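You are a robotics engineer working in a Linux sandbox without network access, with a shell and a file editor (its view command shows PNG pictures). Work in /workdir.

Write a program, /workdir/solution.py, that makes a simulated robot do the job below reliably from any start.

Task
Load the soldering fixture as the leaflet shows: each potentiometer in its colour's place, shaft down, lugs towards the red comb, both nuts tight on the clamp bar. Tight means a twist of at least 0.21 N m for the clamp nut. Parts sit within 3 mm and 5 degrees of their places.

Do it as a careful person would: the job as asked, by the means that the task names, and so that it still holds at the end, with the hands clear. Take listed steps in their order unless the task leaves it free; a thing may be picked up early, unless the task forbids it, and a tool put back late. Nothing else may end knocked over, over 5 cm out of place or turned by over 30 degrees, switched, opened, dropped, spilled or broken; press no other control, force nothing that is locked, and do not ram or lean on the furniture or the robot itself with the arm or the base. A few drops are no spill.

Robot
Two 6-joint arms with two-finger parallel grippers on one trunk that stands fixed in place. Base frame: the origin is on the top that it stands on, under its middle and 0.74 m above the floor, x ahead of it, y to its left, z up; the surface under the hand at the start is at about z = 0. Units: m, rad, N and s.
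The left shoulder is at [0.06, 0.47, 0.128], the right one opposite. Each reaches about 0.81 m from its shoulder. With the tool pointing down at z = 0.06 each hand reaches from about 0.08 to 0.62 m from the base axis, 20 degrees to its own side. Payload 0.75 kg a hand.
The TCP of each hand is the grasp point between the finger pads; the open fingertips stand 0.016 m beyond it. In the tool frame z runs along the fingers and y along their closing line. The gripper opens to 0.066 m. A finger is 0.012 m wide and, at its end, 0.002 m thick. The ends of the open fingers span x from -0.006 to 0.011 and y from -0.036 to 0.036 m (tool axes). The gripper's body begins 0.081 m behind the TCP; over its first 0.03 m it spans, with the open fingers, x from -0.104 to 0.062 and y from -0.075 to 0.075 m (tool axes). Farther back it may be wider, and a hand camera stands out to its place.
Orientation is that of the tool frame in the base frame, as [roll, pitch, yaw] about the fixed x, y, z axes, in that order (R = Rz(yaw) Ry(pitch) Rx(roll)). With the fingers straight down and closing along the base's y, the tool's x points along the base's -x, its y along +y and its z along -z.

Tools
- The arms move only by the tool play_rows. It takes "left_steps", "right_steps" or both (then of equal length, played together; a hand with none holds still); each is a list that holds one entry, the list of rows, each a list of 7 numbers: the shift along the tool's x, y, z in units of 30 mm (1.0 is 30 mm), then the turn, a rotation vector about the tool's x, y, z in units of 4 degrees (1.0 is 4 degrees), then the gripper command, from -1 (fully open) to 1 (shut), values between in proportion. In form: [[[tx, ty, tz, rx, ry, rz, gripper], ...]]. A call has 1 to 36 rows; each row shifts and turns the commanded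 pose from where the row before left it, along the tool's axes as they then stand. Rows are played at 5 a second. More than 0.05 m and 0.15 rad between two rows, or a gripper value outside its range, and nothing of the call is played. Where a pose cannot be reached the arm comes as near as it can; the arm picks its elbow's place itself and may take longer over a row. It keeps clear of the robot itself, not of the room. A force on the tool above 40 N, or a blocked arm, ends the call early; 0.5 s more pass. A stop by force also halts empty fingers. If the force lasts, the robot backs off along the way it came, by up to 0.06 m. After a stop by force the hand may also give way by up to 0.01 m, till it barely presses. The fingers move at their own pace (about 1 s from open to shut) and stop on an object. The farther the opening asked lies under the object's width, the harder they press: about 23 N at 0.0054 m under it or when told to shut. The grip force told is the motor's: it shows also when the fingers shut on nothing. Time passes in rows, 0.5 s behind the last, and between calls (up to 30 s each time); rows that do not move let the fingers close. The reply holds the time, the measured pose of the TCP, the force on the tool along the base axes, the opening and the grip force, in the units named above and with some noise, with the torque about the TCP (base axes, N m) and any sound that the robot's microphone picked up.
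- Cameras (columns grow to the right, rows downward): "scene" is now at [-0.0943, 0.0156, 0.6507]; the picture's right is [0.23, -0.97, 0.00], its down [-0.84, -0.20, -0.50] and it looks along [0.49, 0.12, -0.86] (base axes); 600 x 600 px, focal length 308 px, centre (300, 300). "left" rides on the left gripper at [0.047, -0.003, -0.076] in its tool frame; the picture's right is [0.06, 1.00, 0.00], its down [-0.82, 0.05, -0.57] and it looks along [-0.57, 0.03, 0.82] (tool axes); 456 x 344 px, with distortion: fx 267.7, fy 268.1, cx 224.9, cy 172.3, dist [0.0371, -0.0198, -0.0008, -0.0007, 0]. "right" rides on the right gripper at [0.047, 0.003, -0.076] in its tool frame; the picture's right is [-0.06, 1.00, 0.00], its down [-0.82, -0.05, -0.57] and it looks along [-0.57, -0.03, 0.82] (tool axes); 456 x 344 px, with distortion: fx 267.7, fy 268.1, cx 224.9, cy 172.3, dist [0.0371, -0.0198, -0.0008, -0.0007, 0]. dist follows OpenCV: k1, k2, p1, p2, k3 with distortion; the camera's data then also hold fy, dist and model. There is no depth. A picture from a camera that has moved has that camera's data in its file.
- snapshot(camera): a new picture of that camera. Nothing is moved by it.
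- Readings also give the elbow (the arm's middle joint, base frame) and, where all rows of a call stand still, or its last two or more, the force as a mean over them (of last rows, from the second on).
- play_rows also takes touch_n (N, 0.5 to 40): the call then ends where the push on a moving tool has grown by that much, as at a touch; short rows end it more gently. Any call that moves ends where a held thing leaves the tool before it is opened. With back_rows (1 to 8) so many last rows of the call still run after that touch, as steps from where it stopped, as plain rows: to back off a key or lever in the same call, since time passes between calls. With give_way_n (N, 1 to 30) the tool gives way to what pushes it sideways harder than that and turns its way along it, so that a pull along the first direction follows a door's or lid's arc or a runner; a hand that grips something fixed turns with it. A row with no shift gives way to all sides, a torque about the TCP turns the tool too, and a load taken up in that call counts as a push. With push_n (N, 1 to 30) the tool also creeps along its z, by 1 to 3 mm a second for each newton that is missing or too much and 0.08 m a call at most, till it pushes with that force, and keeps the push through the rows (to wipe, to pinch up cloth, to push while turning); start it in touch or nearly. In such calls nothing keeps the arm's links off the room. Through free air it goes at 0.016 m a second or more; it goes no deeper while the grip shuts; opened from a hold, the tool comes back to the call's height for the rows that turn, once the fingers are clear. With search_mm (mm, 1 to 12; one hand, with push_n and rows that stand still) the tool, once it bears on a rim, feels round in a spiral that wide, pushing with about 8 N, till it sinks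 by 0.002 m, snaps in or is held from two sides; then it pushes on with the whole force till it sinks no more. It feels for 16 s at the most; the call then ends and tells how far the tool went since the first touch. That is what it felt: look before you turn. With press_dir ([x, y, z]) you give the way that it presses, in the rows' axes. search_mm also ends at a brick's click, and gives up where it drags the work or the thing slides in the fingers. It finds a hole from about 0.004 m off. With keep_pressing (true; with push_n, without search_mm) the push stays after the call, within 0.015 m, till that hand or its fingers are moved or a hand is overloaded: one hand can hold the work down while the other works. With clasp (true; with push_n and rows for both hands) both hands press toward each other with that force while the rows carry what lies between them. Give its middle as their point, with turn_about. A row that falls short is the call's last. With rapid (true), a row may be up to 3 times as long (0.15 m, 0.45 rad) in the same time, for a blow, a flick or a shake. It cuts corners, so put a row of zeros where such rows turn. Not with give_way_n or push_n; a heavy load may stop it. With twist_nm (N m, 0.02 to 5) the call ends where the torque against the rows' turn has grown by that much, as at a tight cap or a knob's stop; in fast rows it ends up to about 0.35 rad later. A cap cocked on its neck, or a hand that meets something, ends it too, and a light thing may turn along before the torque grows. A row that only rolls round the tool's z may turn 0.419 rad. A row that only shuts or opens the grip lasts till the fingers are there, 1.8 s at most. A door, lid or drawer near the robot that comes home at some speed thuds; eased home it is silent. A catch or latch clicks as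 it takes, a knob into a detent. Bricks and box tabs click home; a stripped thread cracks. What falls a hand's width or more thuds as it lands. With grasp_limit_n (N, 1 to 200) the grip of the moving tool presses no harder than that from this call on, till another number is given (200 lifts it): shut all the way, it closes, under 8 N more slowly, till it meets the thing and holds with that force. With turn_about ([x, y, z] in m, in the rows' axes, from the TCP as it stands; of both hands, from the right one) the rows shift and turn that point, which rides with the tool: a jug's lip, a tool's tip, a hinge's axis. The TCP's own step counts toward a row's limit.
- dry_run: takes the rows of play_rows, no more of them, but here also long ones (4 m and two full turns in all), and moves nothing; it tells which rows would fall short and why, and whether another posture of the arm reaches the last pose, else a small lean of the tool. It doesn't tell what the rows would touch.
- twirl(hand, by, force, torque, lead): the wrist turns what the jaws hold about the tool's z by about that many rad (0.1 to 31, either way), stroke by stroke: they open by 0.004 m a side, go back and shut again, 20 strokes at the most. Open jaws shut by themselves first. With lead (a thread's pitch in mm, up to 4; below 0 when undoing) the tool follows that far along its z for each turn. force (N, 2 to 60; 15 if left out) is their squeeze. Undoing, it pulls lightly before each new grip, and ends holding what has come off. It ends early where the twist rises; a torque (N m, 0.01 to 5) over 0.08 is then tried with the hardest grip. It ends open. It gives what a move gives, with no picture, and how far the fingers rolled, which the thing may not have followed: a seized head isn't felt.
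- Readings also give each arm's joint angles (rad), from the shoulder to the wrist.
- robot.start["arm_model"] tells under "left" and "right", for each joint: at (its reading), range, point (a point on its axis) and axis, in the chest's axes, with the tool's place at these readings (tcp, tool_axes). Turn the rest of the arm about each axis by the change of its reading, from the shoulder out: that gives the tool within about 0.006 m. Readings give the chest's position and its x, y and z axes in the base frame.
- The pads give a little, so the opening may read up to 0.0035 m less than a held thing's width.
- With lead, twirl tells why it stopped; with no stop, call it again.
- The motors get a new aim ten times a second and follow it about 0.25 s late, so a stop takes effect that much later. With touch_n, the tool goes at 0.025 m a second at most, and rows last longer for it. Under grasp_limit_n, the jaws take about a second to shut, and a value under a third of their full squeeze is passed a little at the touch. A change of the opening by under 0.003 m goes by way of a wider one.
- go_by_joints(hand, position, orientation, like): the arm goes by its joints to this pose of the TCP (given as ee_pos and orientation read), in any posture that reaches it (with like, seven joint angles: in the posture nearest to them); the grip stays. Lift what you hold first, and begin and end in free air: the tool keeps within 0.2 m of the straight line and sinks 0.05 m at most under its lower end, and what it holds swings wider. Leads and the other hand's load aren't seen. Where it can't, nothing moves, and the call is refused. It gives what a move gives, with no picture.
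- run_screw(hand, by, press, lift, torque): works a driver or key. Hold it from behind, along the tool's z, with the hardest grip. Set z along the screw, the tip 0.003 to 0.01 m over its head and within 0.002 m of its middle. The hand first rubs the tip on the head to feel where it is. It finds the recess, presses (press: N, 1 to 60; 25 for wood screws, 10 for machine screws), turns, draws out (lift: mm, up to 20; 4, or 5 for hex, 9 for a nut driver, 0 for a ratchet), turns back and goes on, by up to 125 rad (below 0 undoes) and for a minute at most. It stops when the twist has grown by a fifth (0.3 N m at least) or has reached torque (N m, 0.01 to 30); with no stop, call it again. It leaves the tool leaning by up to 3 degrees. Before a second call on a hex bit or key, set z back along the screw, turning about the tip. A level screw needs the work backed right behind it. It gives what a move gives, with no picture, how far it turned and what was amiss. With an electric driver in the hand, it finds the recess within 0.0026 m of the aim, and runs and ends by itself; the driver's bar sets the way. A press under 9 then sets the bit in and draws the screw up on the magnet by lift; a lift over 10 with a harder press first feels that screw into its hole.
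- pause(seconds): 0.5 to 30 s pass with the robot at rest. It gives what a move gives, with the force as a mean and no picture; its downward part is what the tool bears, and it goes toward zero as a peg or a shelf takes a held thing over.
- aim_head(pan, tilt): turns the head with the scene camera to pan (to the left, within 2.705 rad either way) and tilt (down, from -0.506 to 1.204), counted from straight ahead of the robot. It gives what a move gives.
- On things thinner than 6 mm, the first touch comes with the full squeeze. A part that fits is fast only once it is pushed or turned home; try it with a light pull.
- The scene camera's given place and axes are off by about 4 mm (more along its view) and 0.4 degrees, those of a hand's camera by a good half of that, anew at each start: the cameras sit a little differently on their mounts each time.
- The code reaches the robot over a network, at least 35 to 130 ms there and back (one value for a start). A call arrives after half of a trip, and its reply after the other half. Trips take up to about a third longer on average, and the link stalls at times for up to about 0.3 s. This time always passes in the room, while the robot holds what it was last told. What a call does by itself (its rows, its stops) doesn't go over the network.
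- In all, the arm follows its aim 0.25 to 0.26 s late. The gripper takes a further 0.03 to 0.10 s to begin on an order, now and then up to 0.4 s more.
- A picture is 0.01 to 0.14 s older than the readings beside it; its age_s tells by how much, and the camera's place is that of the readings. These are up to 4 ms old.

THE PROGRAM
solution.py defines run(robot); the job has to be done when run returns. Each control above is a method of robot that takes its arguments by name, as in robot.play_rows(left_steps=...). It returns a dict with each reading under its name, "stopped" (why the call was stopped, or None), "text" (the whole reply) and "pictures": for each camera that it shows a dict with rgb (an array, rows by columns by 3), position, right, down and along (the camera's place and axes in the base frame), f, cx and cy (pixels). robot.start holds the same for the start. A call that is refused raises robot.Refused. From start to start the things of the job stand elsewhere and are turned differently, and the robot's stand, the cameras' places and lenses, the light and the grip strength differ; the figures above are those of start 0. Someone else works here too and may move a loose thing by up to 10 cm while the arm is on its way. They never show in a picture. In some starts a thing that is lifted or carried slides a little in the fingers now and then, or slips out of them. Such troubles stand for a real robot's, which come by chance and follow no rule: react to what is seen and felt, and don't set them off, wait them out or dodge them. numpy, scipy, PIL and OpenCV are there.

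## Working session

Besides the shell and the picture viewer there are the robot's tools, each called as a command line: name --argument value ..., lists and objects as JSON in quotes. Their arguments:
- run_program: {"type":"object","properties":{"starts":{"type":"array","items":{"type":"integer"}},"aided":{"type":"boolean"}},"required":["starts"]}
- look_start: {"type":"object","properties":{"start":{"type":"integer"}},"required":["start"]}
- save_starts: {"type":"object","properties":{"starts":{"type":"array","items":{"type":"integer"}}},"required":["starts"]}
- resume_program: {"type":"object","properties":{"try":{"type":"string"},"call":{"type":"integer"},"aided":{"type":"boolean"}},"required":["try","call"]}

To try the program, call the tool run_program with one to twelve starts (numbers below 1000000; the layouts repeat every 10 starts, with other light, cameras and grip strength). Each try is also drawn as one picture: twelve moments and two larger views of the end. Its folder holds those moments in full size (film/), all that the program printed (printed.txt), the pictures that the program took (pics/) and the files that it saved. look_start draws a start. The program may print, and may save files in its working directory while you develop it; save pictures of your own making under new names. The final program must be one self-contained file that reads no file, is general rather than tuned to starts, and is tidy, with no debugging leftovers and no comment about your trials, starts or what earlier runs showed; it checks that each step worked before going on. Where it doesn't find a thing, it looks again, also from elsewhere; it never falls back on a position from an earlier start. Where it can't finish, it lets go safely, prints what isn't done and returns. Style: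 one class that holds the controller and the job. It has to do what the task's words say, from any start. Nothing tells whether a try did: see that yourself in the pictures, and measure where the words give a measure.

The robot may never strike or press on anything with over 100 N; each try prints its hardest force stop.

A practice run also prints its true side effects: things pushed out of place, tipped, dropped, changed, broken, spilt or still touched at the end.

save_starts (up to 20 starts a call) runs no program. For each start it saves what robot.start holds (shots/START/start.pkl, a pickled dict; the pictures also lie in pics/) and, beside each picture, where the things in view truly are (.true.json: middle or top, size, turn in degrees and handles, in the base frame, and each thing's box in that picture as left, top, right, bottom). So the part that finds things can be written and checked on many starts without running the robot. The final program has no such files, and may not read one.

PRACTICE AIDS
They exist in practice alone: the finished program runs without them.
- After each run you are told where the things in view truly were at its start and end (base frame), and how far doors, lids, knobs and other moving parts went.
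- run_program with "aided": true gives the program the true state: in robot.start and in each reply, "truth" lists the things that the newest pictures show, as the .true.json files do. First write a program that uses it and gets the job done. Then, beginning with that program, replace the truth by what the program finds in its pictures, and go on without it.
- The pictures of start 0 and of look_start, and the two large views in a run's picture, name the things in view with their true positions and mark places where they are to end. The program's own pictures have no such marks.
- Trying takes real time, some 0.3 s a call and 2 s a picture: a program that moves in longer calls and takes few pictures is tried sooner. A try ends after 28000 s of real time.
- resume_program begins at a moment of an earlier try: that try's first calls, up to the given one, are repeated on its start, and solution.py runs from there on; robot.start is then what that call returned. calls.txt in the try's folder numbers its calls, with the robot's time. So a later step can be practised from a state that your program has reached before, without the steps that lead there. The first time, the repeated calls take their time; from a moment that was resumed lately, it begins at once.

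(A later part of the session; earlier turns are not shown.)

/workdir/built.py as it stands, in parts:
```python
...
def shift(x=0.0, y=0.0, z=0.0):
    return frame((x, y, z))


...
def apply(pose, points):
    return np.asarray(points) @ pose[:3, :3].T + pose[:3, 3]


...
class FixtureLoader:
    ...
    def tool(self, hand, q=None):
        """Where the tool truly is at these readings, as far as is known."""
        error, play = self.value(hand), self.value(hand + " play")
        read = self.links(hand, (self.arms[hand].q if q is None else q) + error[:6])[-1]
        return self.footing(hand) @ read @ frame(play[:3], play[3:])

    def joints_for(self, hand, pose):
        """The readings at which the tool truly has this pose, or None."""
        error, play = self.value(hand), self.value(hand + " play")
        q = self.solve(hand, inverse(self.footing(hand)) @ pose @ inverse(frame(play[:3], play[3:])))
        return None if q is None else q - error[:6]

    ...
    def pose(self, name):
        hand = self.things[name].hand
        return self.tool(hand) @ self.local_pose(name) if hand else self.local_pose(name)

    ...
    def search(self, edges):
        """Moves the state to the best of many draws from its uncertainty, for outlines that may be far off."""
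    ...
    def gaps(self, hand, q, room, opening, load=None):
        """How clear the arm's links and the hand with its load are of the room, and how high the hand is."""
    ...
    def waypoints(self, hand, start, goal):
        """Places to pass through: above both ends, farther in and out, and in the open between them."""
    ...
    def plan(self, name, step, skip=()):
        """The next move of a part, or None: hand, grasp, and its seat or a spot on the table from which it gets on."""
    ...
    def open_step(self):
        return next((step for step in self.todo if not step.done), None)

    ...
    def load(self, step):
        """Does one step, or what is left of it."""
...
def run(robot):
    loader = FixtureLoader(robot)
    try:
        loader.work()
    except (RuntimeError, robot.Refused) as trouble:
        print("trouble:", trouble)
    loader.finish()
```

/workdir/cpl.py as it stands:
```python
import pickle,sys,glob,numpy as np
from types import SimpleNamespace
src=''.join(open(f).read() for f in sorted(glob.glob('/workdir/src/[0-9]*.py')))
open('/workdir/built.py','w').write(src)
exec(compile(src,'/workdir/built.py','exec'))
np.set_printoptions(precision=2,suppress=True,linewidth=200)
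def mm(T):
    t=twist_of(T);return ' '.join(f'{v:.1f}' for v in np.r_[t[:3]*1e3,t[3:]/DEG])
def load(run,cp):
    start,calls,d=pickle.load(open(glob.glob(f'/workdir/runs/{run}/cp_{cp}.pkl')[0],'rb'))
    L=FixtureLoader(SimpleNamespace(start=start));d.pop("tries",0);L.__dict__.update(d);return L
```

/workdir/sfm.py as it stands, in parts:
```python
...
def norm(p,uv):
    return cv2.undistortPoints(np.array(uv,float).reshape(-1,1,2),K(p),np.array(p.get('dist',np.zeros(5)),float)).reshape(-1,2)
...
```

View /workdir/tmp.jpg

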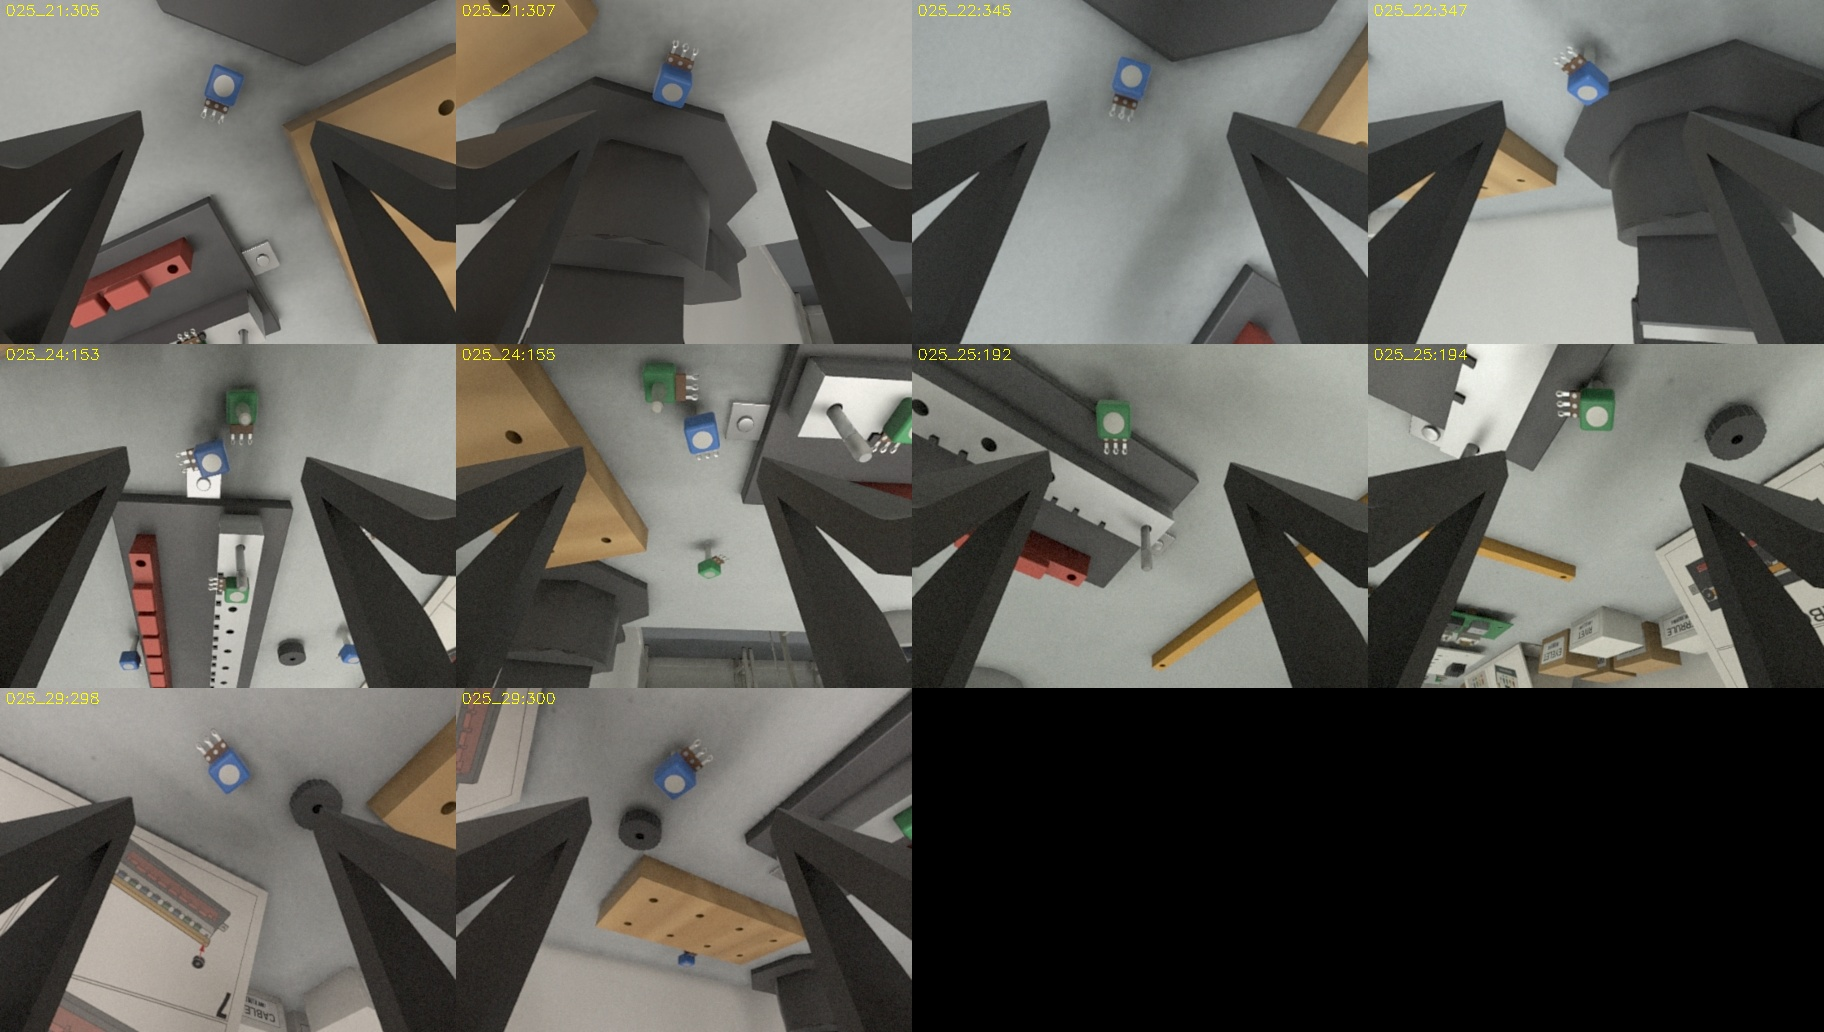

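```bash
cd /workdir; python - <<'E' > tmp/conf.txt
import re
for s in (11,12,13,14,15,17,19,20):
    ls=open(f'/workdir/runs/024_start{s}/printed.txt').read().splitlines()
    for i,l in enumerate(ls):
        if 'part has been moved' in l and ('green' in l or 'blue' in l):
            f=[x for x in ls[:i] if ' fit ' in x][-1];p=[x for x in ls[:i] if ' plan ' in x and 'grasp' in x]
            t=[x for x in ls[:i] if 'TRUTH' in x][-1]
            n=re.search(r'fit (\d+)',f).group(1);name=' '.join(t.split('TRUTH ')[1].split()[:2])
            print(s,n,name,re.findall(r"'%s': ([\d.]+)"%name,f),t.split(name)[1][:95])
E
cat tmp/conf.txt; cat > tile3.py <<'E'
import sys,cv2,numpy as np
# tile3.py cols x0,y0,w,h(in overlay px) run:fit ...
cols=int(sys.argv[1]);x,y,w,h=map(int,sys.argv[2].split(','));ims=[]
for a in sys.argv[3:]:
    run,c,*cam=a.split(':');run=run.replace('_','_start');im=cv2.imread(f'runs/{run}/f{int(c):03d}_{cam[0] if cam else "left"}.jpg')[y:y+h,x:x+w].copy();cv2.putText(im,a,(5,15),0,0.5,(0,255,255),1);ims.append(im)
while len(ims)%cols: ims.append(ims[0]*0)
cv2.imwrite('tmp.jpg',np.vstack([np.hstack(ims[i:i+cols]) for i in range(0,len(ims),cols)]))
E
python tile3.py 6 310,90,280,280 $(awk '{printf "024_%s:%s ",$1,$2}' tmp/conf.txt)
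```

```text
11 150 green 14 ['0.43']  est tilt 89.8 up [ 0. -1.  0.] yaw -90 d [-5.83 -1.4   0.02] true 90 -90.0 [0.0, 0.028]
11 176 green 21 ['0.47']  est tilt 89.9 up [-0. -1.  0.] yaw -89 d [-6.06 -1.96  0.13] true 90 -90.0 [0.0, 0.028]
11 190 green 21 ['0.56']  est tilt 105.8 up [-0.18  0.94 -0.27] yaw 90 d [-9.21 -2.39  1.91] true 90 -90.0 [0.0, 0.028]
11 209 green 21 ['0.5']  est tilt 89.8 up [-0. -1.  0.] yaw -90 d [-5.72 -1.38  0.08] true 90 -90.0 [0.0, 0.028]
12 122 green 13 ['0.52']  est tilt 89.9 up [ 1. -0.  0.] yaw 139 d [-9.15 -1.64  0.17] true 90 81.0 [0.0, 0.017]
12 167 green 13 ['0.6']  est tilt 90.1 up [ 1. -0. -0.] yaw -126 d [-7.89 -1.87  0.26] true 90 81.0 [0.0, 0.017]
12 180 green 13 ['0.42']  est tilt 89.6 up [0.98 0.19 0.01] yaw 4 d [-9.62 -1.84  0.84] true 90 81.0 [0.0, 0.017]
12 194 green 13 ['0.57']  est tilt 90.0 up [ 1. -0.  0.] yaw 175 d [-8.57 -1.92  0.13] true 90 81.0 [0.0, 0.017]
13 135 green 14 ['0.53']  est tilt 90.1 up [ 1. -0. -0.] yaw -142 d [-10.8   -3.71   0.09] true 90 91.0 [0.0, 0.017]
13 309 green 14 ['0.6']  est tilt 87.8 up [ 0.98 -0.17  0.04] yaw -177 d [-10.69  -2.91   1.83] true 90 91.0 [0.0, 0.01
13 323 green 14 ['0.57']  est tilt 89.9 up [1. 0. 0.] yaw 63 d [-11.13  -3.53   0.05] true 90 91.0 [0.0, 0.017]
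13 343 green 14 ['0.61']  est tilt 96.6 up [ 0.99 -0.05 -0.11] yaw 111 d [-11.18  -4.52   2.34] true 90 -54.0 [0.0, 0.01
13 391 blue 25 ['0.52']  est tilt 101.2 up [ 0.98  0.03 -0.19] yaw 134 d [-10.43  -4.42   3.27] true 90 -75.0 [0.0, 0.0
13 434 blue 25 []  est tilt 90.1 up [ 1. -0. -0.] yaw -149 d [-10.29  -3.26   0.24] true 90 79.0 [0.0, 0.017]
14 100 blue 7 []  est tilt 0.2 up [ 0. -0.  1.] yaw -73 d [-4.47  6.54  0.17] true 0 -72.0 [0.0, 0.032]
15 155 green 20 ['0.54']  est tilt 89.8 up [-0. -1.  0.] yaw -179 d [-4.26 -0.04  0.11] true 90 180.0 [0.0, 0.028]
15 165 green 20 ['0.52']  est tilt 94.5 up [-0.23 -0.97 -0.08] yaw -180 d [-5.21 -0.29  2.1 ] true 90 180.0 [0.0, 0.028]
15 200 green 31 ['0.6']  est tilt 90.2 up [ 0. -1. -0.] yaw -179 d [-3.43 -0.04  0.26] true 90 180.0 [0.0, 0.028]
17 88 green 11 ['0.49']  est tilt 101.7 up [ 0.98  0.07 -0.2 ] yaw 8 d [-6.72  7.31  3.04] true 90 159.0 [0.0, 0.017]
17 122 green 13 ['0.5']  est tilt 103.4 up [ 0.97  0.12 -0.23] yaw -53 d [-6.19  6.85  3.46] true 90 80.0 [0.0, 0.017]
19 49 green 4 ['0.0']  est tilt 0.3 up [-0.  0.  1.] yaw 112 d [ 2.15  2.5  -0.05] true 0 112.0 [0.0, 0.032]
20 113 green 14 ['0.57']  est tilt 90.1 up [-1. -0. -0.] yaw 166 d [-3.84 -2.45  0.13] true 90 -58.0 [0.0, 0.017]
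20 151 green 14 ['0.56']  est tilt 90.0 up [-1. -0. -0.] yaw -171 d [-4.03 -2.74 -0.08] true 90 -58.0 [0.0, 0.017]
20 161 green 23 ['0.51']  est tilt 90.1 up [-0. -1. -0.] yaw 1 d [-3.8  -2.4   0.22] true 90 0.0 [0.0, 0.028][ WARN:0@0.033] global loadsave.cpp:275 findDecoder imread_('runs/024_start13/f309_left.jpg'): can't open/read file: check file path/integrity
Traceback (most recent call last):
  File "/workdir/tile3.py", line 5, in <module>
    run,c,*cam=a.split(':');run=run.replace('_','_start');im=cv2.imread(f'runs/{run}/f{int(c):03d}_{cam[0] if cam else "left"}.jpg')[y:y+h,x:x+w].copy();cv2.putText(im,a,(5,15),0,0.5,(0,255,255),1);ims.append(im)
                                                             ~~~~~~~~~~~~~~~~~~~~~~~~~~~~~~~~~~~~~~~~~~~~~~~~~~~~~~~~~~~~~~~~~~~~~~~^^^^^^^^^^^^^
TypeError: 'NoneType' object is not subscriptable
```

View /workdir/tmp.jpg

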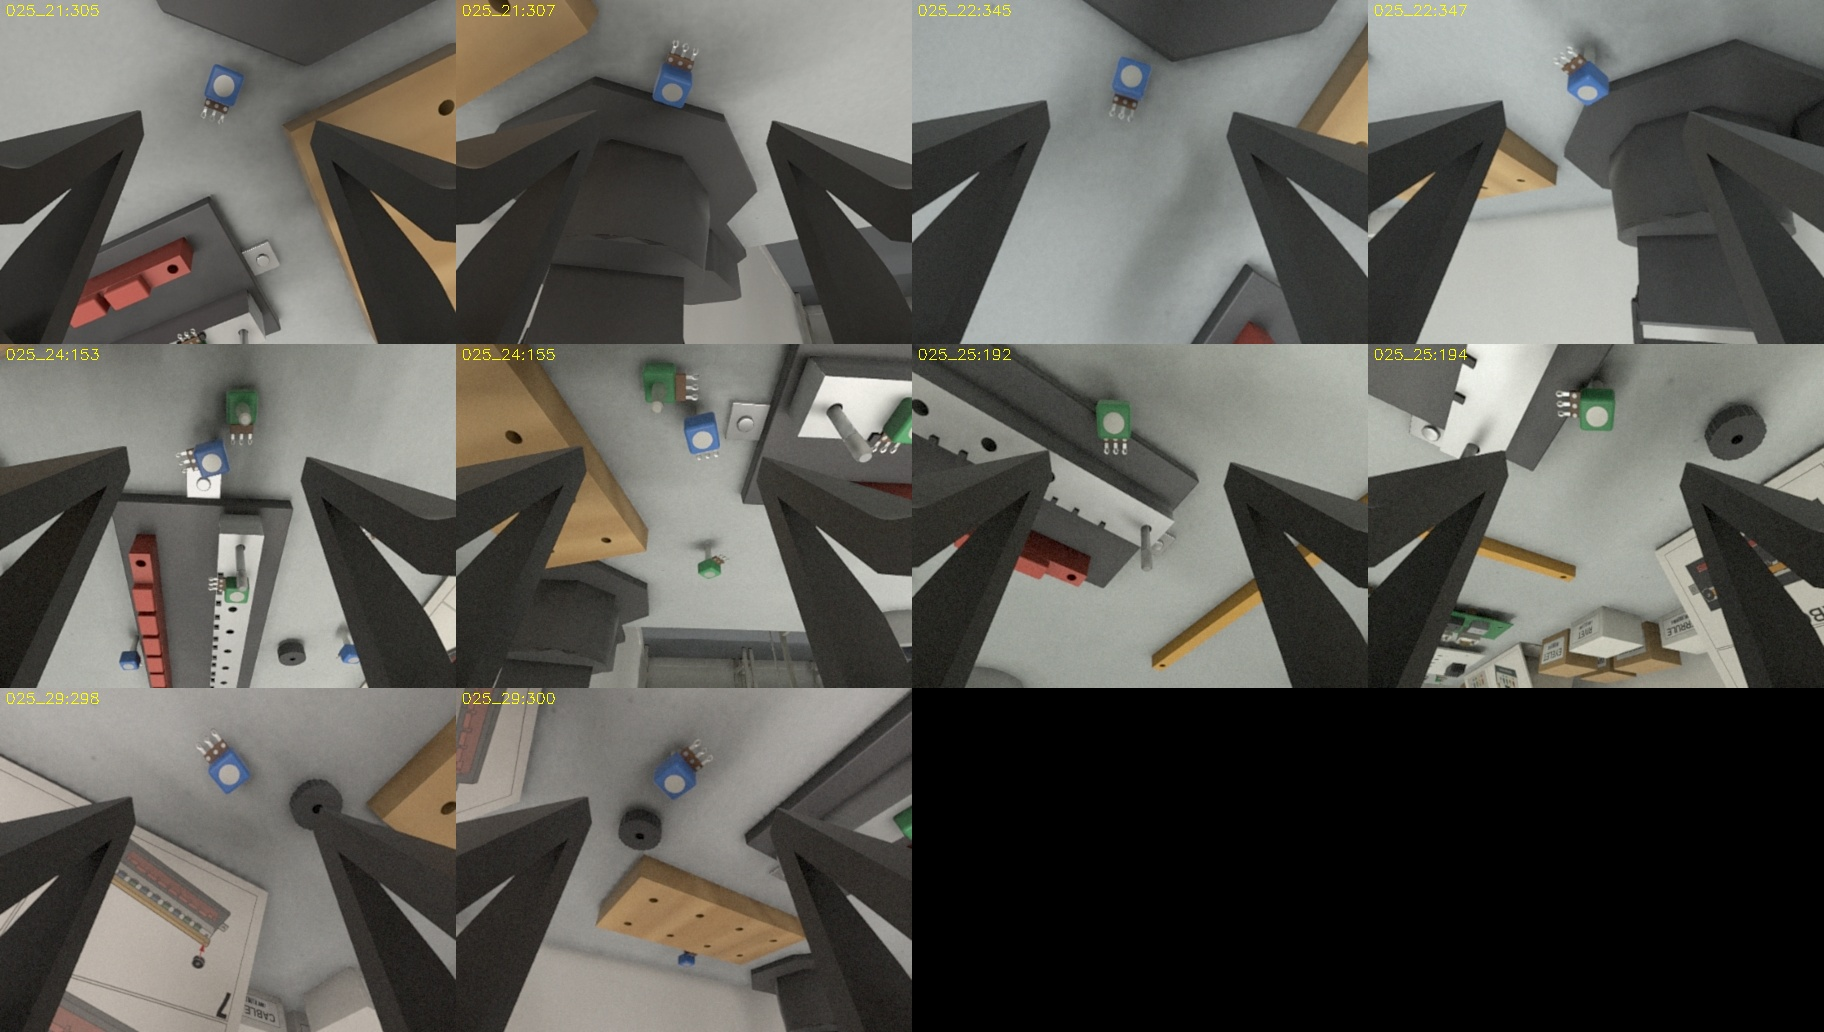

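```bash
cd /workdir; ls runs/024_start13 | wc -l; du -sh runs/024_start13; python tile3.py 6 310,90,280,280 $(awk '$2<200{printf "024_%s:%s ",$1,$2}' tmp/conf.txt) && echo ok
```

```text
573
361M	runs/024_start13
ok
```

View /workdir/tmp.jpg

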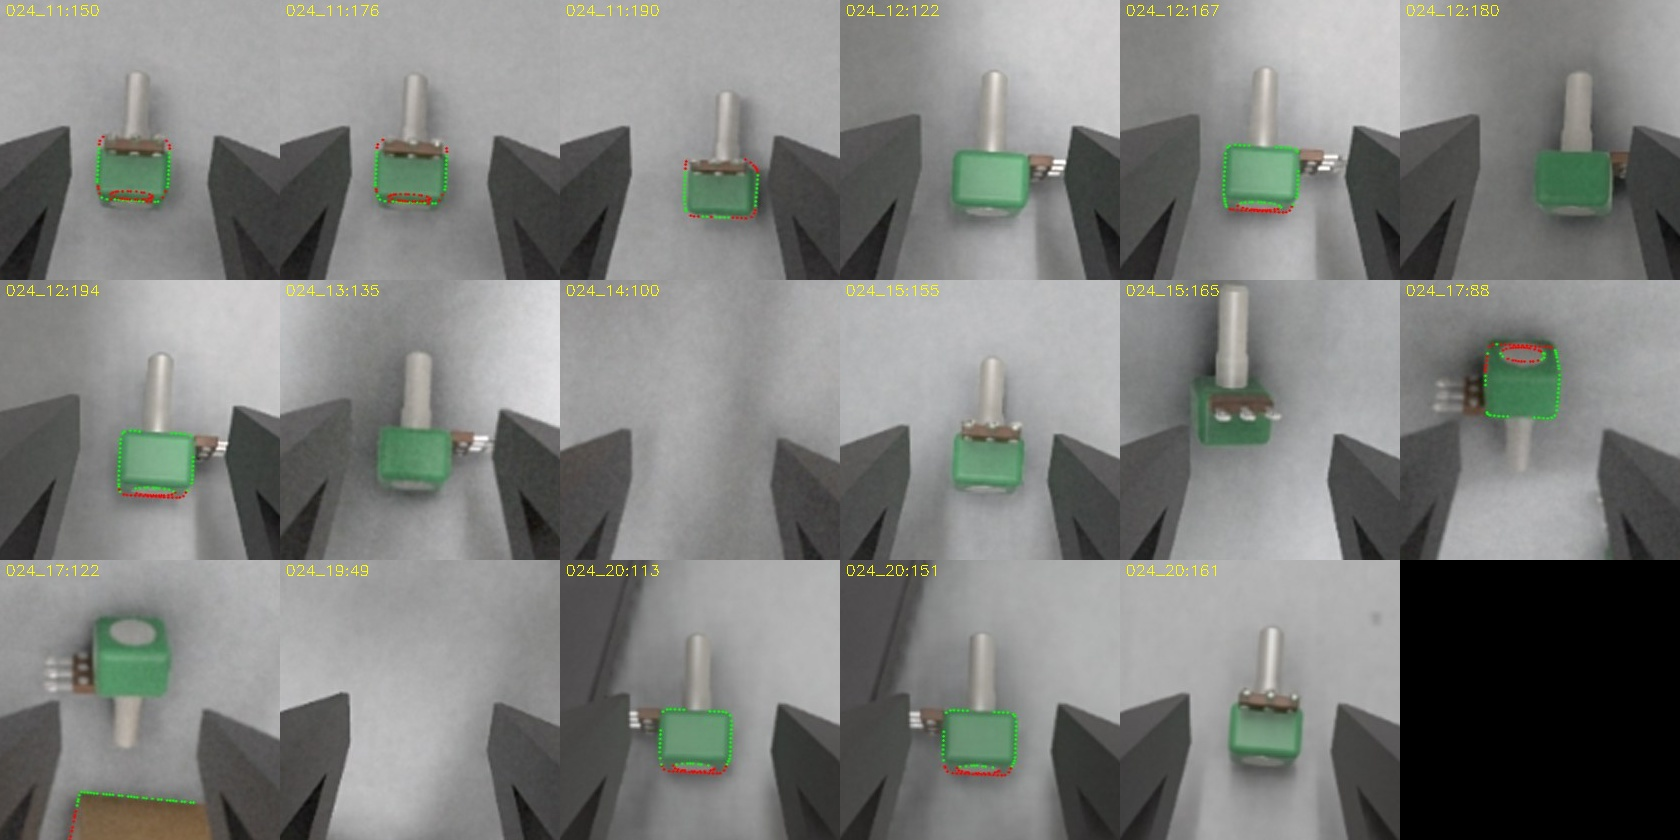

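```bash
cd /workdir; python - <<'E'
import re,glob,numpy as np
rows=[]
for f in sorted(glob.glob('/workdir/runs/025_start*/printed.txt')+glob.glob('/workdir/runs/024_start*/printed.txt')):
    ls=[l for l in open(f) if not re.search(r'glide|route',l)]
    for i,l in enumerate(ls):
        m=re.search(r'touched (green|blue) \d+ (.*) z ([\d.-]+) push ([\d.-]+)',l)
        if m and 'settled' in ls[i-1] and 27<float(m.group(3))<36:
            n=re.search(r' z ([\d.-]+) push ([\d.-]+)',ls[i+1])
            if n: rows.append((f.split('/')[3],float(m.group(2).split()[2]),float(m.group(4)),float(n.group(1)),float(n.group(2)),np.hypot(*map(float,m.group(2).split()[:2]))))
ok=np.array([r[1:] for r in rows if r[3]<20]);print(len(rows),len(ok))
print('ok: short',np.percentile(ok[:,0],[0,10,50,90,100]).round(1),'push',np.percentile(ok[:,1],[0,10,50,90,97,100]).round(1),'seat z',np.percentile(ok[:,2],[0,10,50,90,100]).round(1),'push',np.percentile(ok[:,3],[0,10,50,90,100]).round(1))
for r in rows:
    if r[3]>=20 or r[2]>5: print(r)
E
grep -B12 "did not shut on the nut" runs/025_start24/printed.txt | cut -c1-150 | tail -9; grep -B7 "no clear way" runs/025_start29/printed.txt | cut -c1-170 | head -18
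```

```text
97 83
ok: short [-1.6 -1.   0.1  1.1  1.9] push [-0.2  0.8  1.7  2.4  3.1  5.7] seat z [13.3 14.  14.6 15.4 17.4] push [ 0.8  2.6  8.6 11.6 15.2]
('024_start13', 1.92, 5.7, 14.7, 3.4, np.float64(1.0090094152187083))
('025_start21', 4.49, -0.5, 43.9, -3.6, np.float64(0.37483329627982626))
('025_start23', 4.26, 10.8, 43.7, -2.7, np.float64(1.0360019305001318))
('025_start23', 2.54, 8.1, 43.5, -3.3, np.float64(0.280178514522438))
('025_start23', 2.0, 9.0, 30.5, 24.6, np.float64(0.322490309931942))
('025_start24', 2.41, 1.0, 45.7, -2.8, np.float64(1.6776471619503308))
('025_start24', 4.93, 16.3, 45.7, -2.4, np.float64(3.214420632089086))
('025_start24', 5.18, 5.5, 36.8, -0.3, np.float64(2.853278815678552))
('025_start28', 5.27, 13.9, 43.2, -2.4, np.float64(2.348297255459794))
('025_start28', 2.7, 1.4, 45.2, -1.9, np.float64(0.33999999999999997))
('025_start28', 4.7, 15.2, 45.0, -1.6, np.float64(3.228002478313795))
('025_start29', 4.31, 4.1, 45.6, -2.4, np.float64(1.4839474384222642))
('025_start30', 3.91, 4.4, 44.6, -2.9, np.float64(0.4751841748206688))
('025_start30', 4.96, 14.9, 44.8, -2.5, np.float64(2.484028985338134))
('025_start30', 3.61, 2.8, 46.3, -2.8, np.float64(0.8709190547921202))
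[517 914s]   grip left 0 0.0273 30.3
[519 919s]   grip left 0.0404 0.0407 0.1
[521 923s]   glide l 1  dq [55.43  6.03 12.59 30.51  5.32 18.43] miss mm [29.03 23.64 -6.94] F [15.6, 3.8, -0.3]
[522 924s]   glide l 1  dq [53.94  9.35  5.27 35.52 12.42 19.69] miss mm [29.14 23.81 -6.6 ] F [11.3, 16.7, -8.5]
[523 925s]   glide l 1  dq [54.19 11.03  2.05 34.82 14.64 18.07] miss mm [29.21 23.7  -6.59] F [14.2, 19.3, -1.8]
[524 926s]   glide l 1  dq [54.5   3.2  16.54 35.44 -0.69 18.11] miss mm [29.71 23.49 -6.54] F [14.3, 20.9, -6.8]
[524 926s]  settled -26.91 -26.53 6.45 1.15 -1.72 -2.21
[525 927s]   grip left 0 0.0 23.0
trouble: the fingers did not shut on the nut part
[167 284s]   fit 59 ['left', 'left'] {'green 1': 0.98} dl 0.10 -0.02 -0.08 -0.04 -0.03 0.02
[167 284s]   fit 60 ['left', 'left'] {'green 1': 0.97} dl 0.06 -0.02 -0.01 -0.03 -0.04 0.02
[167 284s] identify green 1 True 560.74 386.74 0.02 -0.15 0.03 -152.99
[167 284s] plan green 1 560.74 386.74 0.02 -0.15 0.03 -152.99 left grasp 0.00 2.60 39.00 -127.28 127.28 0.00 seat 0.7
[167 284s]   route left 0.018 None [562.   384.42  67.02] [-0.17  0.59  1.24 -0.04  1.3   0.9 ] 1.1
[167 284s]   route left 0.009 None [562.   384.42  67.02] [-0.17  0.59  1.24 -0.04  1.3   0.9 ] 0.8
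[167 284s]   route left 0.004 None [562.   384.42  67.02] [-0.17  0.59  1.24 -0.04  1.3   0.9 ] 1.5
trouble: the left arm has no clear way
--
[218 382s]   fit 84 ['left'] {'plate': 0.66, 'rack': 0.98, 'nest': 0.76, 'comb': 0.91, 'green 2': 0.99, 'green 3': 1.0, 'green 4': 0.97, 'nut 9': 0.24} dl -0.07 0.46 0.66
[218 382s] SITS green 4 True 0.67 0.34 0.96 -1.00 -0.02 0.28
[218 382s] CHECKPOINT advance 5 218
[218 382s] plan green 1 560.79 387.18 0.01 -0.13 0.02 -152.97 left grasp 0.00 2.60 42.00 -127.28 127.28 0.00 seat 0.6
[218 382s]   route left 0.018 None [562.04 384.87  70.01] [-0.18  0.59  1.23 -0.04  1.31  0.9 ] 1.7
[218 382s]   route left 0.009 None [562.04 384.87  70.01] [-0.18  0.59  1.23 -0.04  1.31  0.9 ] 1.4
[218 382s]   route left 0.004 None [562.04 384.87  70.01] [-0.18  0.59  1.23 -0.04  1.31  0.9 ] 1.9
trouble: the left arm has no clear way
--
```

```bash
cd /workdir; grep -m1 -B6 -A1 "upper arm leant" runs/024_start20/printed.txt | cut -c1-330; python - <<'E'
import pickle,numpy as np
np.set_printoptions(precision=3,suppress=True,linewidth=200)
start,log=pickle.load(open('/workdir/runs/024_start20/log.pkl','rb'))
for i,(n,k,r) in enumerate(log):
    if 'leant' in r.get('text',''): print(i+1,r['left_joint angles'],r['left_elbow'],r['left_ee_pos'])
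E
grep -m1 SURVEY runs/024_start20/printed.txt | cut -c1-150; grep -B3 -A6 "49 N" runs/024_start14/printed.txt | cut -c1-200 | head -12
```

```text
[334 699s] plan green 23 147.33 147.59 8.25 -90.11 -0.33 0.50 left grasp -0.00 -9.05 38.99 -97.52 97.52 45.48 seat 1.1
[334 699s]   route left 0.018 3 [146.99 186.59  45.23] [-1.   -0.21  2.69 -1.39  0.4  -1.28] 0.4
[335 710s]   glide l 27  dq [  6.96  -7.15   4.59  22.25  -0.46 -29.8 ] miss mm [ 0.92  2.88 -0.28] F [2.3, -1.8, -2.2]
[336 710s]   fit 161 ['left'] {'plate': 1.0, 'green 23': 0.51} dl 0.07 -0.57 -0.21 0.10 0.01 -0.04
trouble: the green part has been moved
[336 710s] CHECKPOINT recover 336
   !! play_rows ['t: 713.6', 'the left upper arm leant on something, up to 54 N', 'hardest press of base, trunk or arm so far: 53 N', 'stops so far: 1', 'stopped in row 8 (left hand): the arm was blocked (upper arm on something outside); the commanded pose is now the measured one']
trouble: the left arm stopped: stopped in row 8 (left hand): the arm was blocked (upper arm on something outside); the commanded pose is now the measured one
338 [1.0, -0.367, 0.0, 2.634, 0.932, 0.487, 1.798] [0.0321, 0.5141, 0.429] [0.1467, 0.1959, 0.0806]
339 [1.0, -0.367, 0.0, 2.635, 0.944, 0.487, 1.791] [0.032, 0.5129, 0.429] [0.1465, 0.1955, 0.0808]
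340 [1.004, -0.367, 0.0, 2.609, 0.805, 0.482, 2.021] [0.0319, 0.514, 0.4291] [0.1552, 0.1971, 0.082]
341 [1.002, -0.367, 0.0, 2.609, 0.803, 0.483, 2.019] [0.0319, 0.514, 0.4291] [0.1554, 0.1972, 0.0819]
342 [1.005, -0.367, 0.0, 2.576, 0.684, 0.511, 2.192] [0.0319, 0.514, 0.4291] [0.1599, 0.1975, 0.086]
343 [1.002, -0.367, 0.0, 2.574, 0.679, 0.546, 2.171] [0.0319, 0.514, 0.4291] [0.155, 0.2006, 0.084]
344 [1.005, -0.367, 0.0, 2.536, 0.592, 0.625, 2.272] [0.0319, 0.514, 0.4291] [0.1525, 0.2027, 0.0892]
345 [1.004, -0.367, 0.0, 2.508, 0.545, 0.686, 2.335] [0.0319, 0.514, 0.4291] [0.1509, 0.2053, 0.0926]
346 [1.004, -0.367, 0.0, 2.51, 0.548, 0.686, 2.335] [0.0319, 0.514, 0.4291] [0.1504, 0.2058, 0.092]
[5 7s] SURVEY {'plate': [295.0, 128.0, -0.0], 'leaflet': [489.0, 131.0, -9.0], 'rack': [282.0, 402.0, 0.0], 'nest': [202.0, -108.0, -0.0], 'comb': [29
[186 338s] plan green 3 ['blue 7'] True 1.5
[186 338s] BLOCKER green 3 blue 7
[186 338s]   route left 0.018 3 [317.01 333.34  87.89] [-0.51 -0.07  2.14  0.03  1.09  2.65] 0.3
   !! play_rows ['t: 342.7', 'stops so far: 1, the hardest at 49 N', 'stopped in row 5 (left hand): the force on the tool passed its limit at 49 N (the readings are from after the stop); the commanded
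trouble: the left arm stopped: stopped in row 5 (left hand): the force on the tool passed its limit at 49 N (the readings are from after the stop); the commanded pose is now the measured one
[187 343s] CHECKPOINT recover 187
[190 347s]   route left 0.018 2 [330. 420. 280.] [-0.22 -0.24  1.65  0.04  1.74 -0.21] 0.1
[191 353s]   glide l 27  dq [ 0.56  5.2  -8.56  0.11  9.49 -1.39] miss mm [0.24 0.13 1.06] F [0.0, 0.2, -3.1]
[192 353s]   fit 83 ['scene'] {'plate': 0.95, 'rack': 0.99, 'nest': 0.75, 'comb': 0.78, 'clamp': 0.96, 'nut 9': 1.0, 'nut 10': 1.0}
[192 353s]   fit 84 ['scene'] {'clamp': 0.89}
[192 353s] SURVEY {'plate': [344.0, 135.0, 0.0], 'leaflet': [534.0, 138.0, -6.0], 'rack': [281.0, 453.0, 0.0], 'clamp': [267.0, -61.0, 0.0], 'green 3': [340.0, 358.0, 32.0], 'blue 5': [446.0, 287.0, 0
```

```bash
cd /workdir; python - <<'E'
import pickle,numpy as np
np.set_printoptions(precision=3,suppress=True,linewidth=200)
start,log=pickle.load(open('/workdir/runs/025_start24/log.pkl','rb'))
for c in range(511,526):
    n,k,r=log[c-1];print(c,len(k.get('left_steps',[[0]])[0]),np.array(r.get('left_joint angles')),np.array(r['left_ee_pos']),r['left_wrist_force'],r.get('left_wrist_torque'),r.get('left_opening'),r['t'])
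start,log=pickle.load(open('/workdir/runs/024_start14/log.pkl','rb'))
for c in range(183,189):
    n,k,r=log[c-1]
    if 't' in r: print(c,n,len(k.get('left_steps',[[0]])[0]),np.array(r.get('left_joint angles')),np.array(r['left_ee_pos']),r['left_wrist_force'],r.get('left_wrist_torque'),r.get('left_opening'),r['t'])
E
cat > t29.py <<'E'
from cpl import *
L=load('025_start29',218);step=L.open_step();m=L.plan('green 1',step);T=shift(z=.028)@L.pose('green 1')@m.grasp.pose
room=L.room('left');q=L.joints_for('left',T);print(L.gaps('left',q,room,.027)*1e3,L.gaps('left',L.arms['left'].q,room,.027)*1e3,L.arms['left'].opening)
print(L.gaps('left',q,room,.066)*1e3)
for w in L.waypoints('left',L.arms['left'].q,q)[15:30]: print(L.tool('left',w)[:3,3]*1e3,L.gaps('left',w,room,.027)*1e3)
print({n:mm(L.pose(n)) for n in L.things if not L.things[n].seated})
E
python t29.py
```

```text
511 1 [ 1.033  0.878  0.     0.672 -0.016  1.63  -2.496] [ 0.35 -0.01  0.08] [-0.8, 0.7, 1.5] [0.07, 0.05, 0.0] 0.0403 906.5
512 13 [ 1.031  0.88   0.     0.674 -0.017  1.63   2.492] [ 0.35  -0.01   0.079] [-2.8, 3.7, -0.4] [-0.07, -0.01, 0.02] 0.0403 909.7
513 2 [ 1.031  0.88   0.     0.667 -0.017  1.639  2.485] [ 0.35  -0.009  0.081] [-4.1, 6.8, -2.0] [-0.08, -0.07, 0.05] 0.0403 910.7
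514 1 [ 1.031  0.883  0.     0.646 -0.017  1.651  2.484] [ 0.351 -0.01   0.086] [-4.5, 9.0, -1.7] [-0.09, -0.05, -0.02] 0.0403 911.5
515 1 [ 1.031  0.881  0.     0.66  -0.019  1.637  2.478] [ 0.352 -0.01   0.082] [1.0, -2.3, 1.0] [0.07, 0.11, 0.0] 0.0403 912.3
516 2 [ 1.031  0.883  0.     0.661 -0.019  1.635  2.478] [ 0.351 -0.01   0.081] [0.1, -1.0, 1.9] [0.08, 0.02, -0.06] 0.0403 913.3
517 1 [ 1.033  0.885  0.     0.66  -0.016  1.637  2.478] [ 0.35  -0.011  0.08 ] [-1.5, 2.1, 4.9] [-0.04, 0.06, -0.08] 0.0273 914.3
518 13 [ 1.033  0.895  0.     0.648 -0.019  1.646 -2.478] [ 0.351 -0.011  0.078] [-3.9, 6.5, -0.2] [0.09, -0.16, 0.05] 0.0269 917.5
519 1 [ 1.033  0.895  0.     0.648 -0.019  1.646 -2.487] [ 0.351 -0.011  0.078] [0.4, -1.9, 0.0] [0.03, -0.03, 0.04] 0.0407 918.9
520 13 [ 0.983  0.894  0.     0.66  -0.063  1.658  2.45 ] [0.38  0.014 0.076] [5.8, 24.1, 2.1] [-0.23, -0.16, -0.57] 0.0401 922.1
521 2 [ 0.981  0.852  0.     0.74  -0.059  1.595  2.489] [0.379 0.015 0.076] [15.6, 3.8, -0.3] [0.06, 0.07, -0.22] 0.0395 923.2
522 1 [ 0.983  0.848  0.     0.745 -0.066  1.59   2.489] [0.379 0.015 0.076] [11.3, 16.7, -8.5] [0.06, -0.16, -0.4] 0.0397 924.0
523 1 [ 0.983  0.846  0.     0.747 -0.066  1.588  2.492] [0.379 0.015 0.076] [14.2, 19.3, -1.8] [0.15, 0.03, -0.64] 0.0399 924.8
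524 1 [ 0.983  0.838  0.     0.764 -0.066  1.571  2.492] [0.38  0.015 0.076] [14.3, 20.9, -6.8] [0.15, -0.13, -0.65] 0.0399 925.7
525 1 [ 1.005  0.833  0.     0.759 -0.049  1.538  2.543] [ 0.37  -0.001  0.08 ] [15.9, 4.7, -6.8] [0.13, -0.13, 0.07] 0.0 926.9
183 play_rows 6 [ 0.75   0.124  0.     2.035 -0.178  0.883 -2.314] [0.347 0.239 0.056] [-3.6, 1.1, 11.8] [0.07, 0.08, 0.08] 0.0152 335.5
184 play_rows 1 [ 0.75   0.129  0.     2.035 -0.178  0.883 -2.314] [0.346 0.24  0.053] [-0.9, 0.6, 0.6] [0.07, 0.03, 0.03] 0.0273 336.7
185 play_rows 6 [ 0.745  0.084  0.     1.997 -0.164  0.962 -2.337] [0.348 0.24  0.079] [-0.2, -0.2, -3.4] [-0.11, -0.06, -0.02] 0.0273 338.5
187 play_rows 11 [ 0.717  0.063  0.     2.002 -0.106  0.965 -2.438] [0.347 0.244 0.084] [0.0, 0.9, 0.0] [-0.08, -0.09, -0.03] 0.0468 342.7
188 pause 1 [ 0.717  0.063  0.     2.002 -0.108  0.967 -2.438] [0.347 0.244 0.084] [-0.8, 0.7, 0.6] [-0.12, -0.06, -0.05] 0.0468 344.3
[30.    3.67 53.98] [30.   19.99 66.81] 0.0273
[30.    3.67 53.95]
[562.04 384.87 140.01] [ 30.    28.41 123.98]
[562.04 384.87 220.01] [ 30.    30.   203.98]
[611.26 376.07  95.01] [30.   -4.46 78.98]
[502.98 395.43  95.01] [30.   30.   78.98]
[502.98 395.43 140.01] [ 30.    30.   123.98]
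[502.98 395.43 220.01] [ 30.    30.   203.98]
[424.23 409.51  95.01] [30.   30.   78.98]
[424.23 409.51 140.01] [ 30.    30.   123.98]
[424.23 409.51 220.01] [ 30.    30.   203.98]
[273.94 259.13 150.  ] [ 30.   30.  133.9]
[273.94 259.13 270.  ] [ 30.   30.  253.9]
[359.49 174.98 150.  ] [ 30.   30.  133.9]
[359.49 174.98 270.  ] [ 30.   30.  253.9]
[326.75 331.82 150.  ] [ 30.   30.  133.9]
[326.78 332.46 150.  ] [ 30.    30.   133.97]
{'plate': '352.4 139.6 0.0 0.0 0.0 -89.7', 'leaflet': '541.8 149.3 -6.0 -23.8 23.4 -87.5', 'rack': '340.3 415.1 0.1 -0.0 -0.1 -89.7', 'clamp': '249.1 -170.6 0.0 0.0 0.0 -7.7', 'green 1': '560.8 387.2 0.0 -0.1 0.0 -153.0', 'blue 5': '467.1 270.8 0.0 0.0 0.0 0.0', 'blue 6': '426.8 263.2 0.0 0.0 0.0 0.0', 'blue 7': '311.5 487.4 0.0 0.0 0.0 0.0', 'blue 8': '158.8 118.9 0.0 0.0 0.0 0.0', 'nut 9': '476.3 114.0 -0.0 0.0 -0.0 -0.0', 'nut 10': '458.2 332.5 0.0 -0.0 0.0 -0.0'}
```

```bash
cd /workdir; python - <<'E'
import re,glob,numpy as np
from scipy.spatial.transform import Rotation as R
miss=[]
for f in sorted(glob.glob('/workdir/runs/025_start*/printed.txt')+glob.glob('/workdir/runs/024_start*/printed.txt')+glob.glob('/workdir/runs/022_start*/printed.txt')):
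    name=None;n=0;big=[]
    for l in open(f):
        if ' plan ' in l and 'grasp' in l: name=l.split('plan ')[1].split()[0];g=l.split('grasp ')[1].split()[:6]
        m=re.search(r'in hand (.*)$',l)
        if m and name:
            v=np.array(m.group(1).split()[:6],float);c=np.array([0,0,26. if name in('green','blue') else 10]);d=v[:3]+R.from_rotvec(np.radians(v[3:])).apply(c)-c;n+=1
            if np.abs(d).max()>1.5 or np.abs(v[3:]).max()>3: big.append(f"{l.split()[0][1:]} f{l.split()[3]} {name} d{d.round(1)} r{v[3:].round(1)}")
        m=re.search(r'glide . \d+  dq .* miss mm \[(.*?)\]',l)
        if m: miss.append(np.linalg.norm(np.array(m.group(1).split(),float)))
    print(f.split('/')[3],n,' | '.join(big)[:420])
print(np.percentile(miss,[50,90,99,99.9]).round(1),np.sort(miss)[-20:].round())
E
```

```text
022_start1 48 332 f97 green d[ 0.1 -1.7  4.1] r[-4.9  0.  -0. ]
022_start10 24 341 f119 blue d[-0.  -2.3  1.7] r[ 1.4 -0.3  0.2]
022_start2 16 152 f43 green d[-1.5 -0.2 -0. ] r[ 0.1  1.7 -0.2] | 152 f44 green d[-1.4  0.1  1.9] r[ 0.5  3.  -0.3]
022_start3 3 
022_start4 11 
022_start5 29 185 f55 green d[ 0.8 -0.  -0.7] r[ 0.1 -5.7 -0.1] | 242 f76 blue d[-0.2 -0.2  0.2] r[ 0.2  4.1 -0.1]
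022_start6 37 133 f41 green d[-0.2 -0.1  0.6] r[-0.   5.3 -0.1] | 133 f42 green d[-0.8  0.1  0.6] r[ 0.2  3.  -0. ] | 355 f113 clamp d[-1.8 -0.  -0.1] r[ 0.  -0.3 -0. ] | 437 f123 nut d[ 0.   2.3 -0.6] r[-0.2 -0.5 -0.7]
022_start7 16 
022_start8 38 124 f36 green d[ 0.9  0.  -0.5] r[ 0.  -4.   0.1] | 148 f43 green d[-0.  -0.1  0.5] r[0.1 4.1 0.1] | 448 f111 nut d[-0.  -1.6 -0.3] r[-0.2 -0.2 -0.1]
022_start9 17 
024_start11 16 230 f99 comb d[-0.1  0.1 -2. ] r[ 0.1 -0.1 -0. ] | 337 f142 green d[-0.   3.4 -0.3] r[0.4 0.  0. ]
024_start12 15 265 f114 green d[-0.2  0.2 -3.2] r[ 0.2 -1.  -0. ] | 327 f148 green d[-0.  -0.2  0.2] r[ 3.2 -0.1 -0. ]
024_start13 58 333 f147 green d[-0.   4.  -0.4] r[ 5.1  0.  -0. ] | 352 f157 green d[0.  4.7 4.2] r[15.6 -0.4 -0.1] | 371 f167 green d[0.1 3.9 3. ] r[11.7 -0.2 -0. ] | 390 f177 green d[-0.   4.8  3.8] r[14.7 -0.2 -0.1] | 409 f187 green d[-0.1  3.9  2.8] r[10.2  0.2  0.1] | 428 f197 green d[-0.   2.9  2.3] r[6.8 0.3 0.1] | 447 f207 green d[-0.1  3.6  2.8] r[ 9.8 -0.4 -0.1] | 466 f217 green d[0.  3.3 2.7] r[ 8.9 -0.3 -0.1] | 486 f229
024_start14 14 
024_start15 12 274 f124 comb d[-1.6  0.2 -0.4] r[ 0.1  0.2 -0. ]
024_start17 13 336 f156 green d[ 6.5  0.  -2.1] r[ 0.1 -2.7 -0. ]
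024_start19 18 
024_start20 11 
025_start21 23 34 f21 nest d[-0.3 -0.1 -1.6] r[0.1 0.2 0.1]
025_start22 37 223 f93 green d[-0.2  1.2 -7.7] r[ 0.3  0.  -0.2]
025_start23 26 204 f72 green d[-1. -0. -1.] r[ 0.   5.7 -0. ]
025_start24 36 
025_start25 35 
025_start26 33 434 f138 nut d[-0.1 -1.8  0.3] r[-0.5  0.1  0.2]
025_start27 0 
025_start28 36 458 f139 nut d[-0.8  0.5  1.7] r[1.1 2.3 0.3] | 474 f141 nut d[3.5 0.  0. ] r[ 0.1 -0.4 -0. ]
025_start29 37 107 f37 comb d[ 0.8  0.  -2.4] r[-0.1 -0.3 -0.1]
025_start30 37 182 f55 green d[ 0.8  0.  -0.1] r[ 0.  -4.7 -0. ]
[ 1.4  3.   5.3 20.5] [ 7.  7.  7.  7.  8.  8.  8. 11. 18. 18. 18. 18. 19. 21. 23. 24. 38. 38.
 38. 38.]
```

```bash
cd /workdir; grep -E "fit [0-9]+ \['scene'\]|SURVEY|trouble" runs/025_start22/printed.txt | head -24 | cut -c1-130; python - <<'E'
import cv2,numpy as np,re
ns=[int(re.search(r'fit (\d+)',l).group(1)) for l in open('/workdir/runs/025_start22/printed.txt') if re.search(r"fit \d+ \['scene'\] \{'nest': [\d.]+\}",l)][:3]
ims=[cv2.imread(f'/workdir/runs/025_start22/f{n:03d}_scene.jpg')[250:850,600:1200] for n in ns];print(ns)
cv2.imwrite('/workdir/tmp.jpg',np.hstack(ims))
E
```

```text
[0 0s]   fit 3 ['scene'] {'plate': 0.98}
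[0 0s]   fit 4 ['scene'] {'leaflet': 0.32}
[0 0s]   fit 5 ['scene'] {'rack': 0.99}
[3 4s]   fit 6 ['scene'] {'plate': 0.98, 'rack': 0.99}
[3 4s]   fit 7 ['scene'] {'nest': 0.63}
[3 4s]   fit 8 ['scene'] {'clamp': 0.97}
[3 4s]   fit 9 ['scene'] {'nut 9': 1.0}
[3 4s]   fit 10 ['scene'] {'nut 10': 1.0}
[3 4s] SURVEY {'plate': [298.0, 129.0, 0.0], 'leaflet': [460.0, 130.0, 7.0], 'rack': [287.0, 404.0, 0.0], 'nest': [315.0, -263.0, 
trouble: the nest part has been moved
[29 62s]   fit 20 ['scene'] {'plate': 1.0, 'rack': 0.98, 'nest': 0.62, 'clamp': 0.96, 'nut 9': 1.0, 'nut 10': 1.0}
[29 62s]   fit 21 ['scene'] {'nest': 0.55}
[29 62s]   fit 22 ['scene'] {'clamp': 0.97}
[29 62s] SURVEY {'plate': [298.0, 129.0, 0.0], 'leaflet': [460.0, 130.0, 7.0], 'rack': [287.0, 404.0, -0.0], 'nest': [284.0, -257.
trouble: the nest part has been moved
[36 77s]   fit 24 ['scene'] {'plate': 1.0, 'rack': 0.98, 'nest': 0.53, 'clamp': 0.96, 'nut 9': 1.0, 'nut 10': 1.0}
[36 77s]   fit 25 ['scene'] {'nest': 0.53}
[36 77s]   fit 26 ['scene'] {'comb': 0.98}
[36 77s]   fit 27 ['scene'] {'clamp': 0.95}
[36 77s] SURVEY {'plate': [298.0, 129.0, 0.0], 'leaflet': [460.0, 130.0, 7.0], 'rack': [287.0, 404.0, -0.0], 'clamp': [349.0, -183
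[37 77s]   fit 28 ['scene'] {'plate': 1.0, 'rack': 0.99, 'clamp': 0.97, 'nut 9': 1.0, 'nut 10': 1.0, 'comb': 0.98}
[37 77s]   fit 29 ['scene'] {'nest': 0.64}
[37 77s]   fit 30 ['scene'] {'comb': 0.98}
[37 77s]   fit 31 ['scene'] {'clamp': 0.97}
[7, 21, 25]
```

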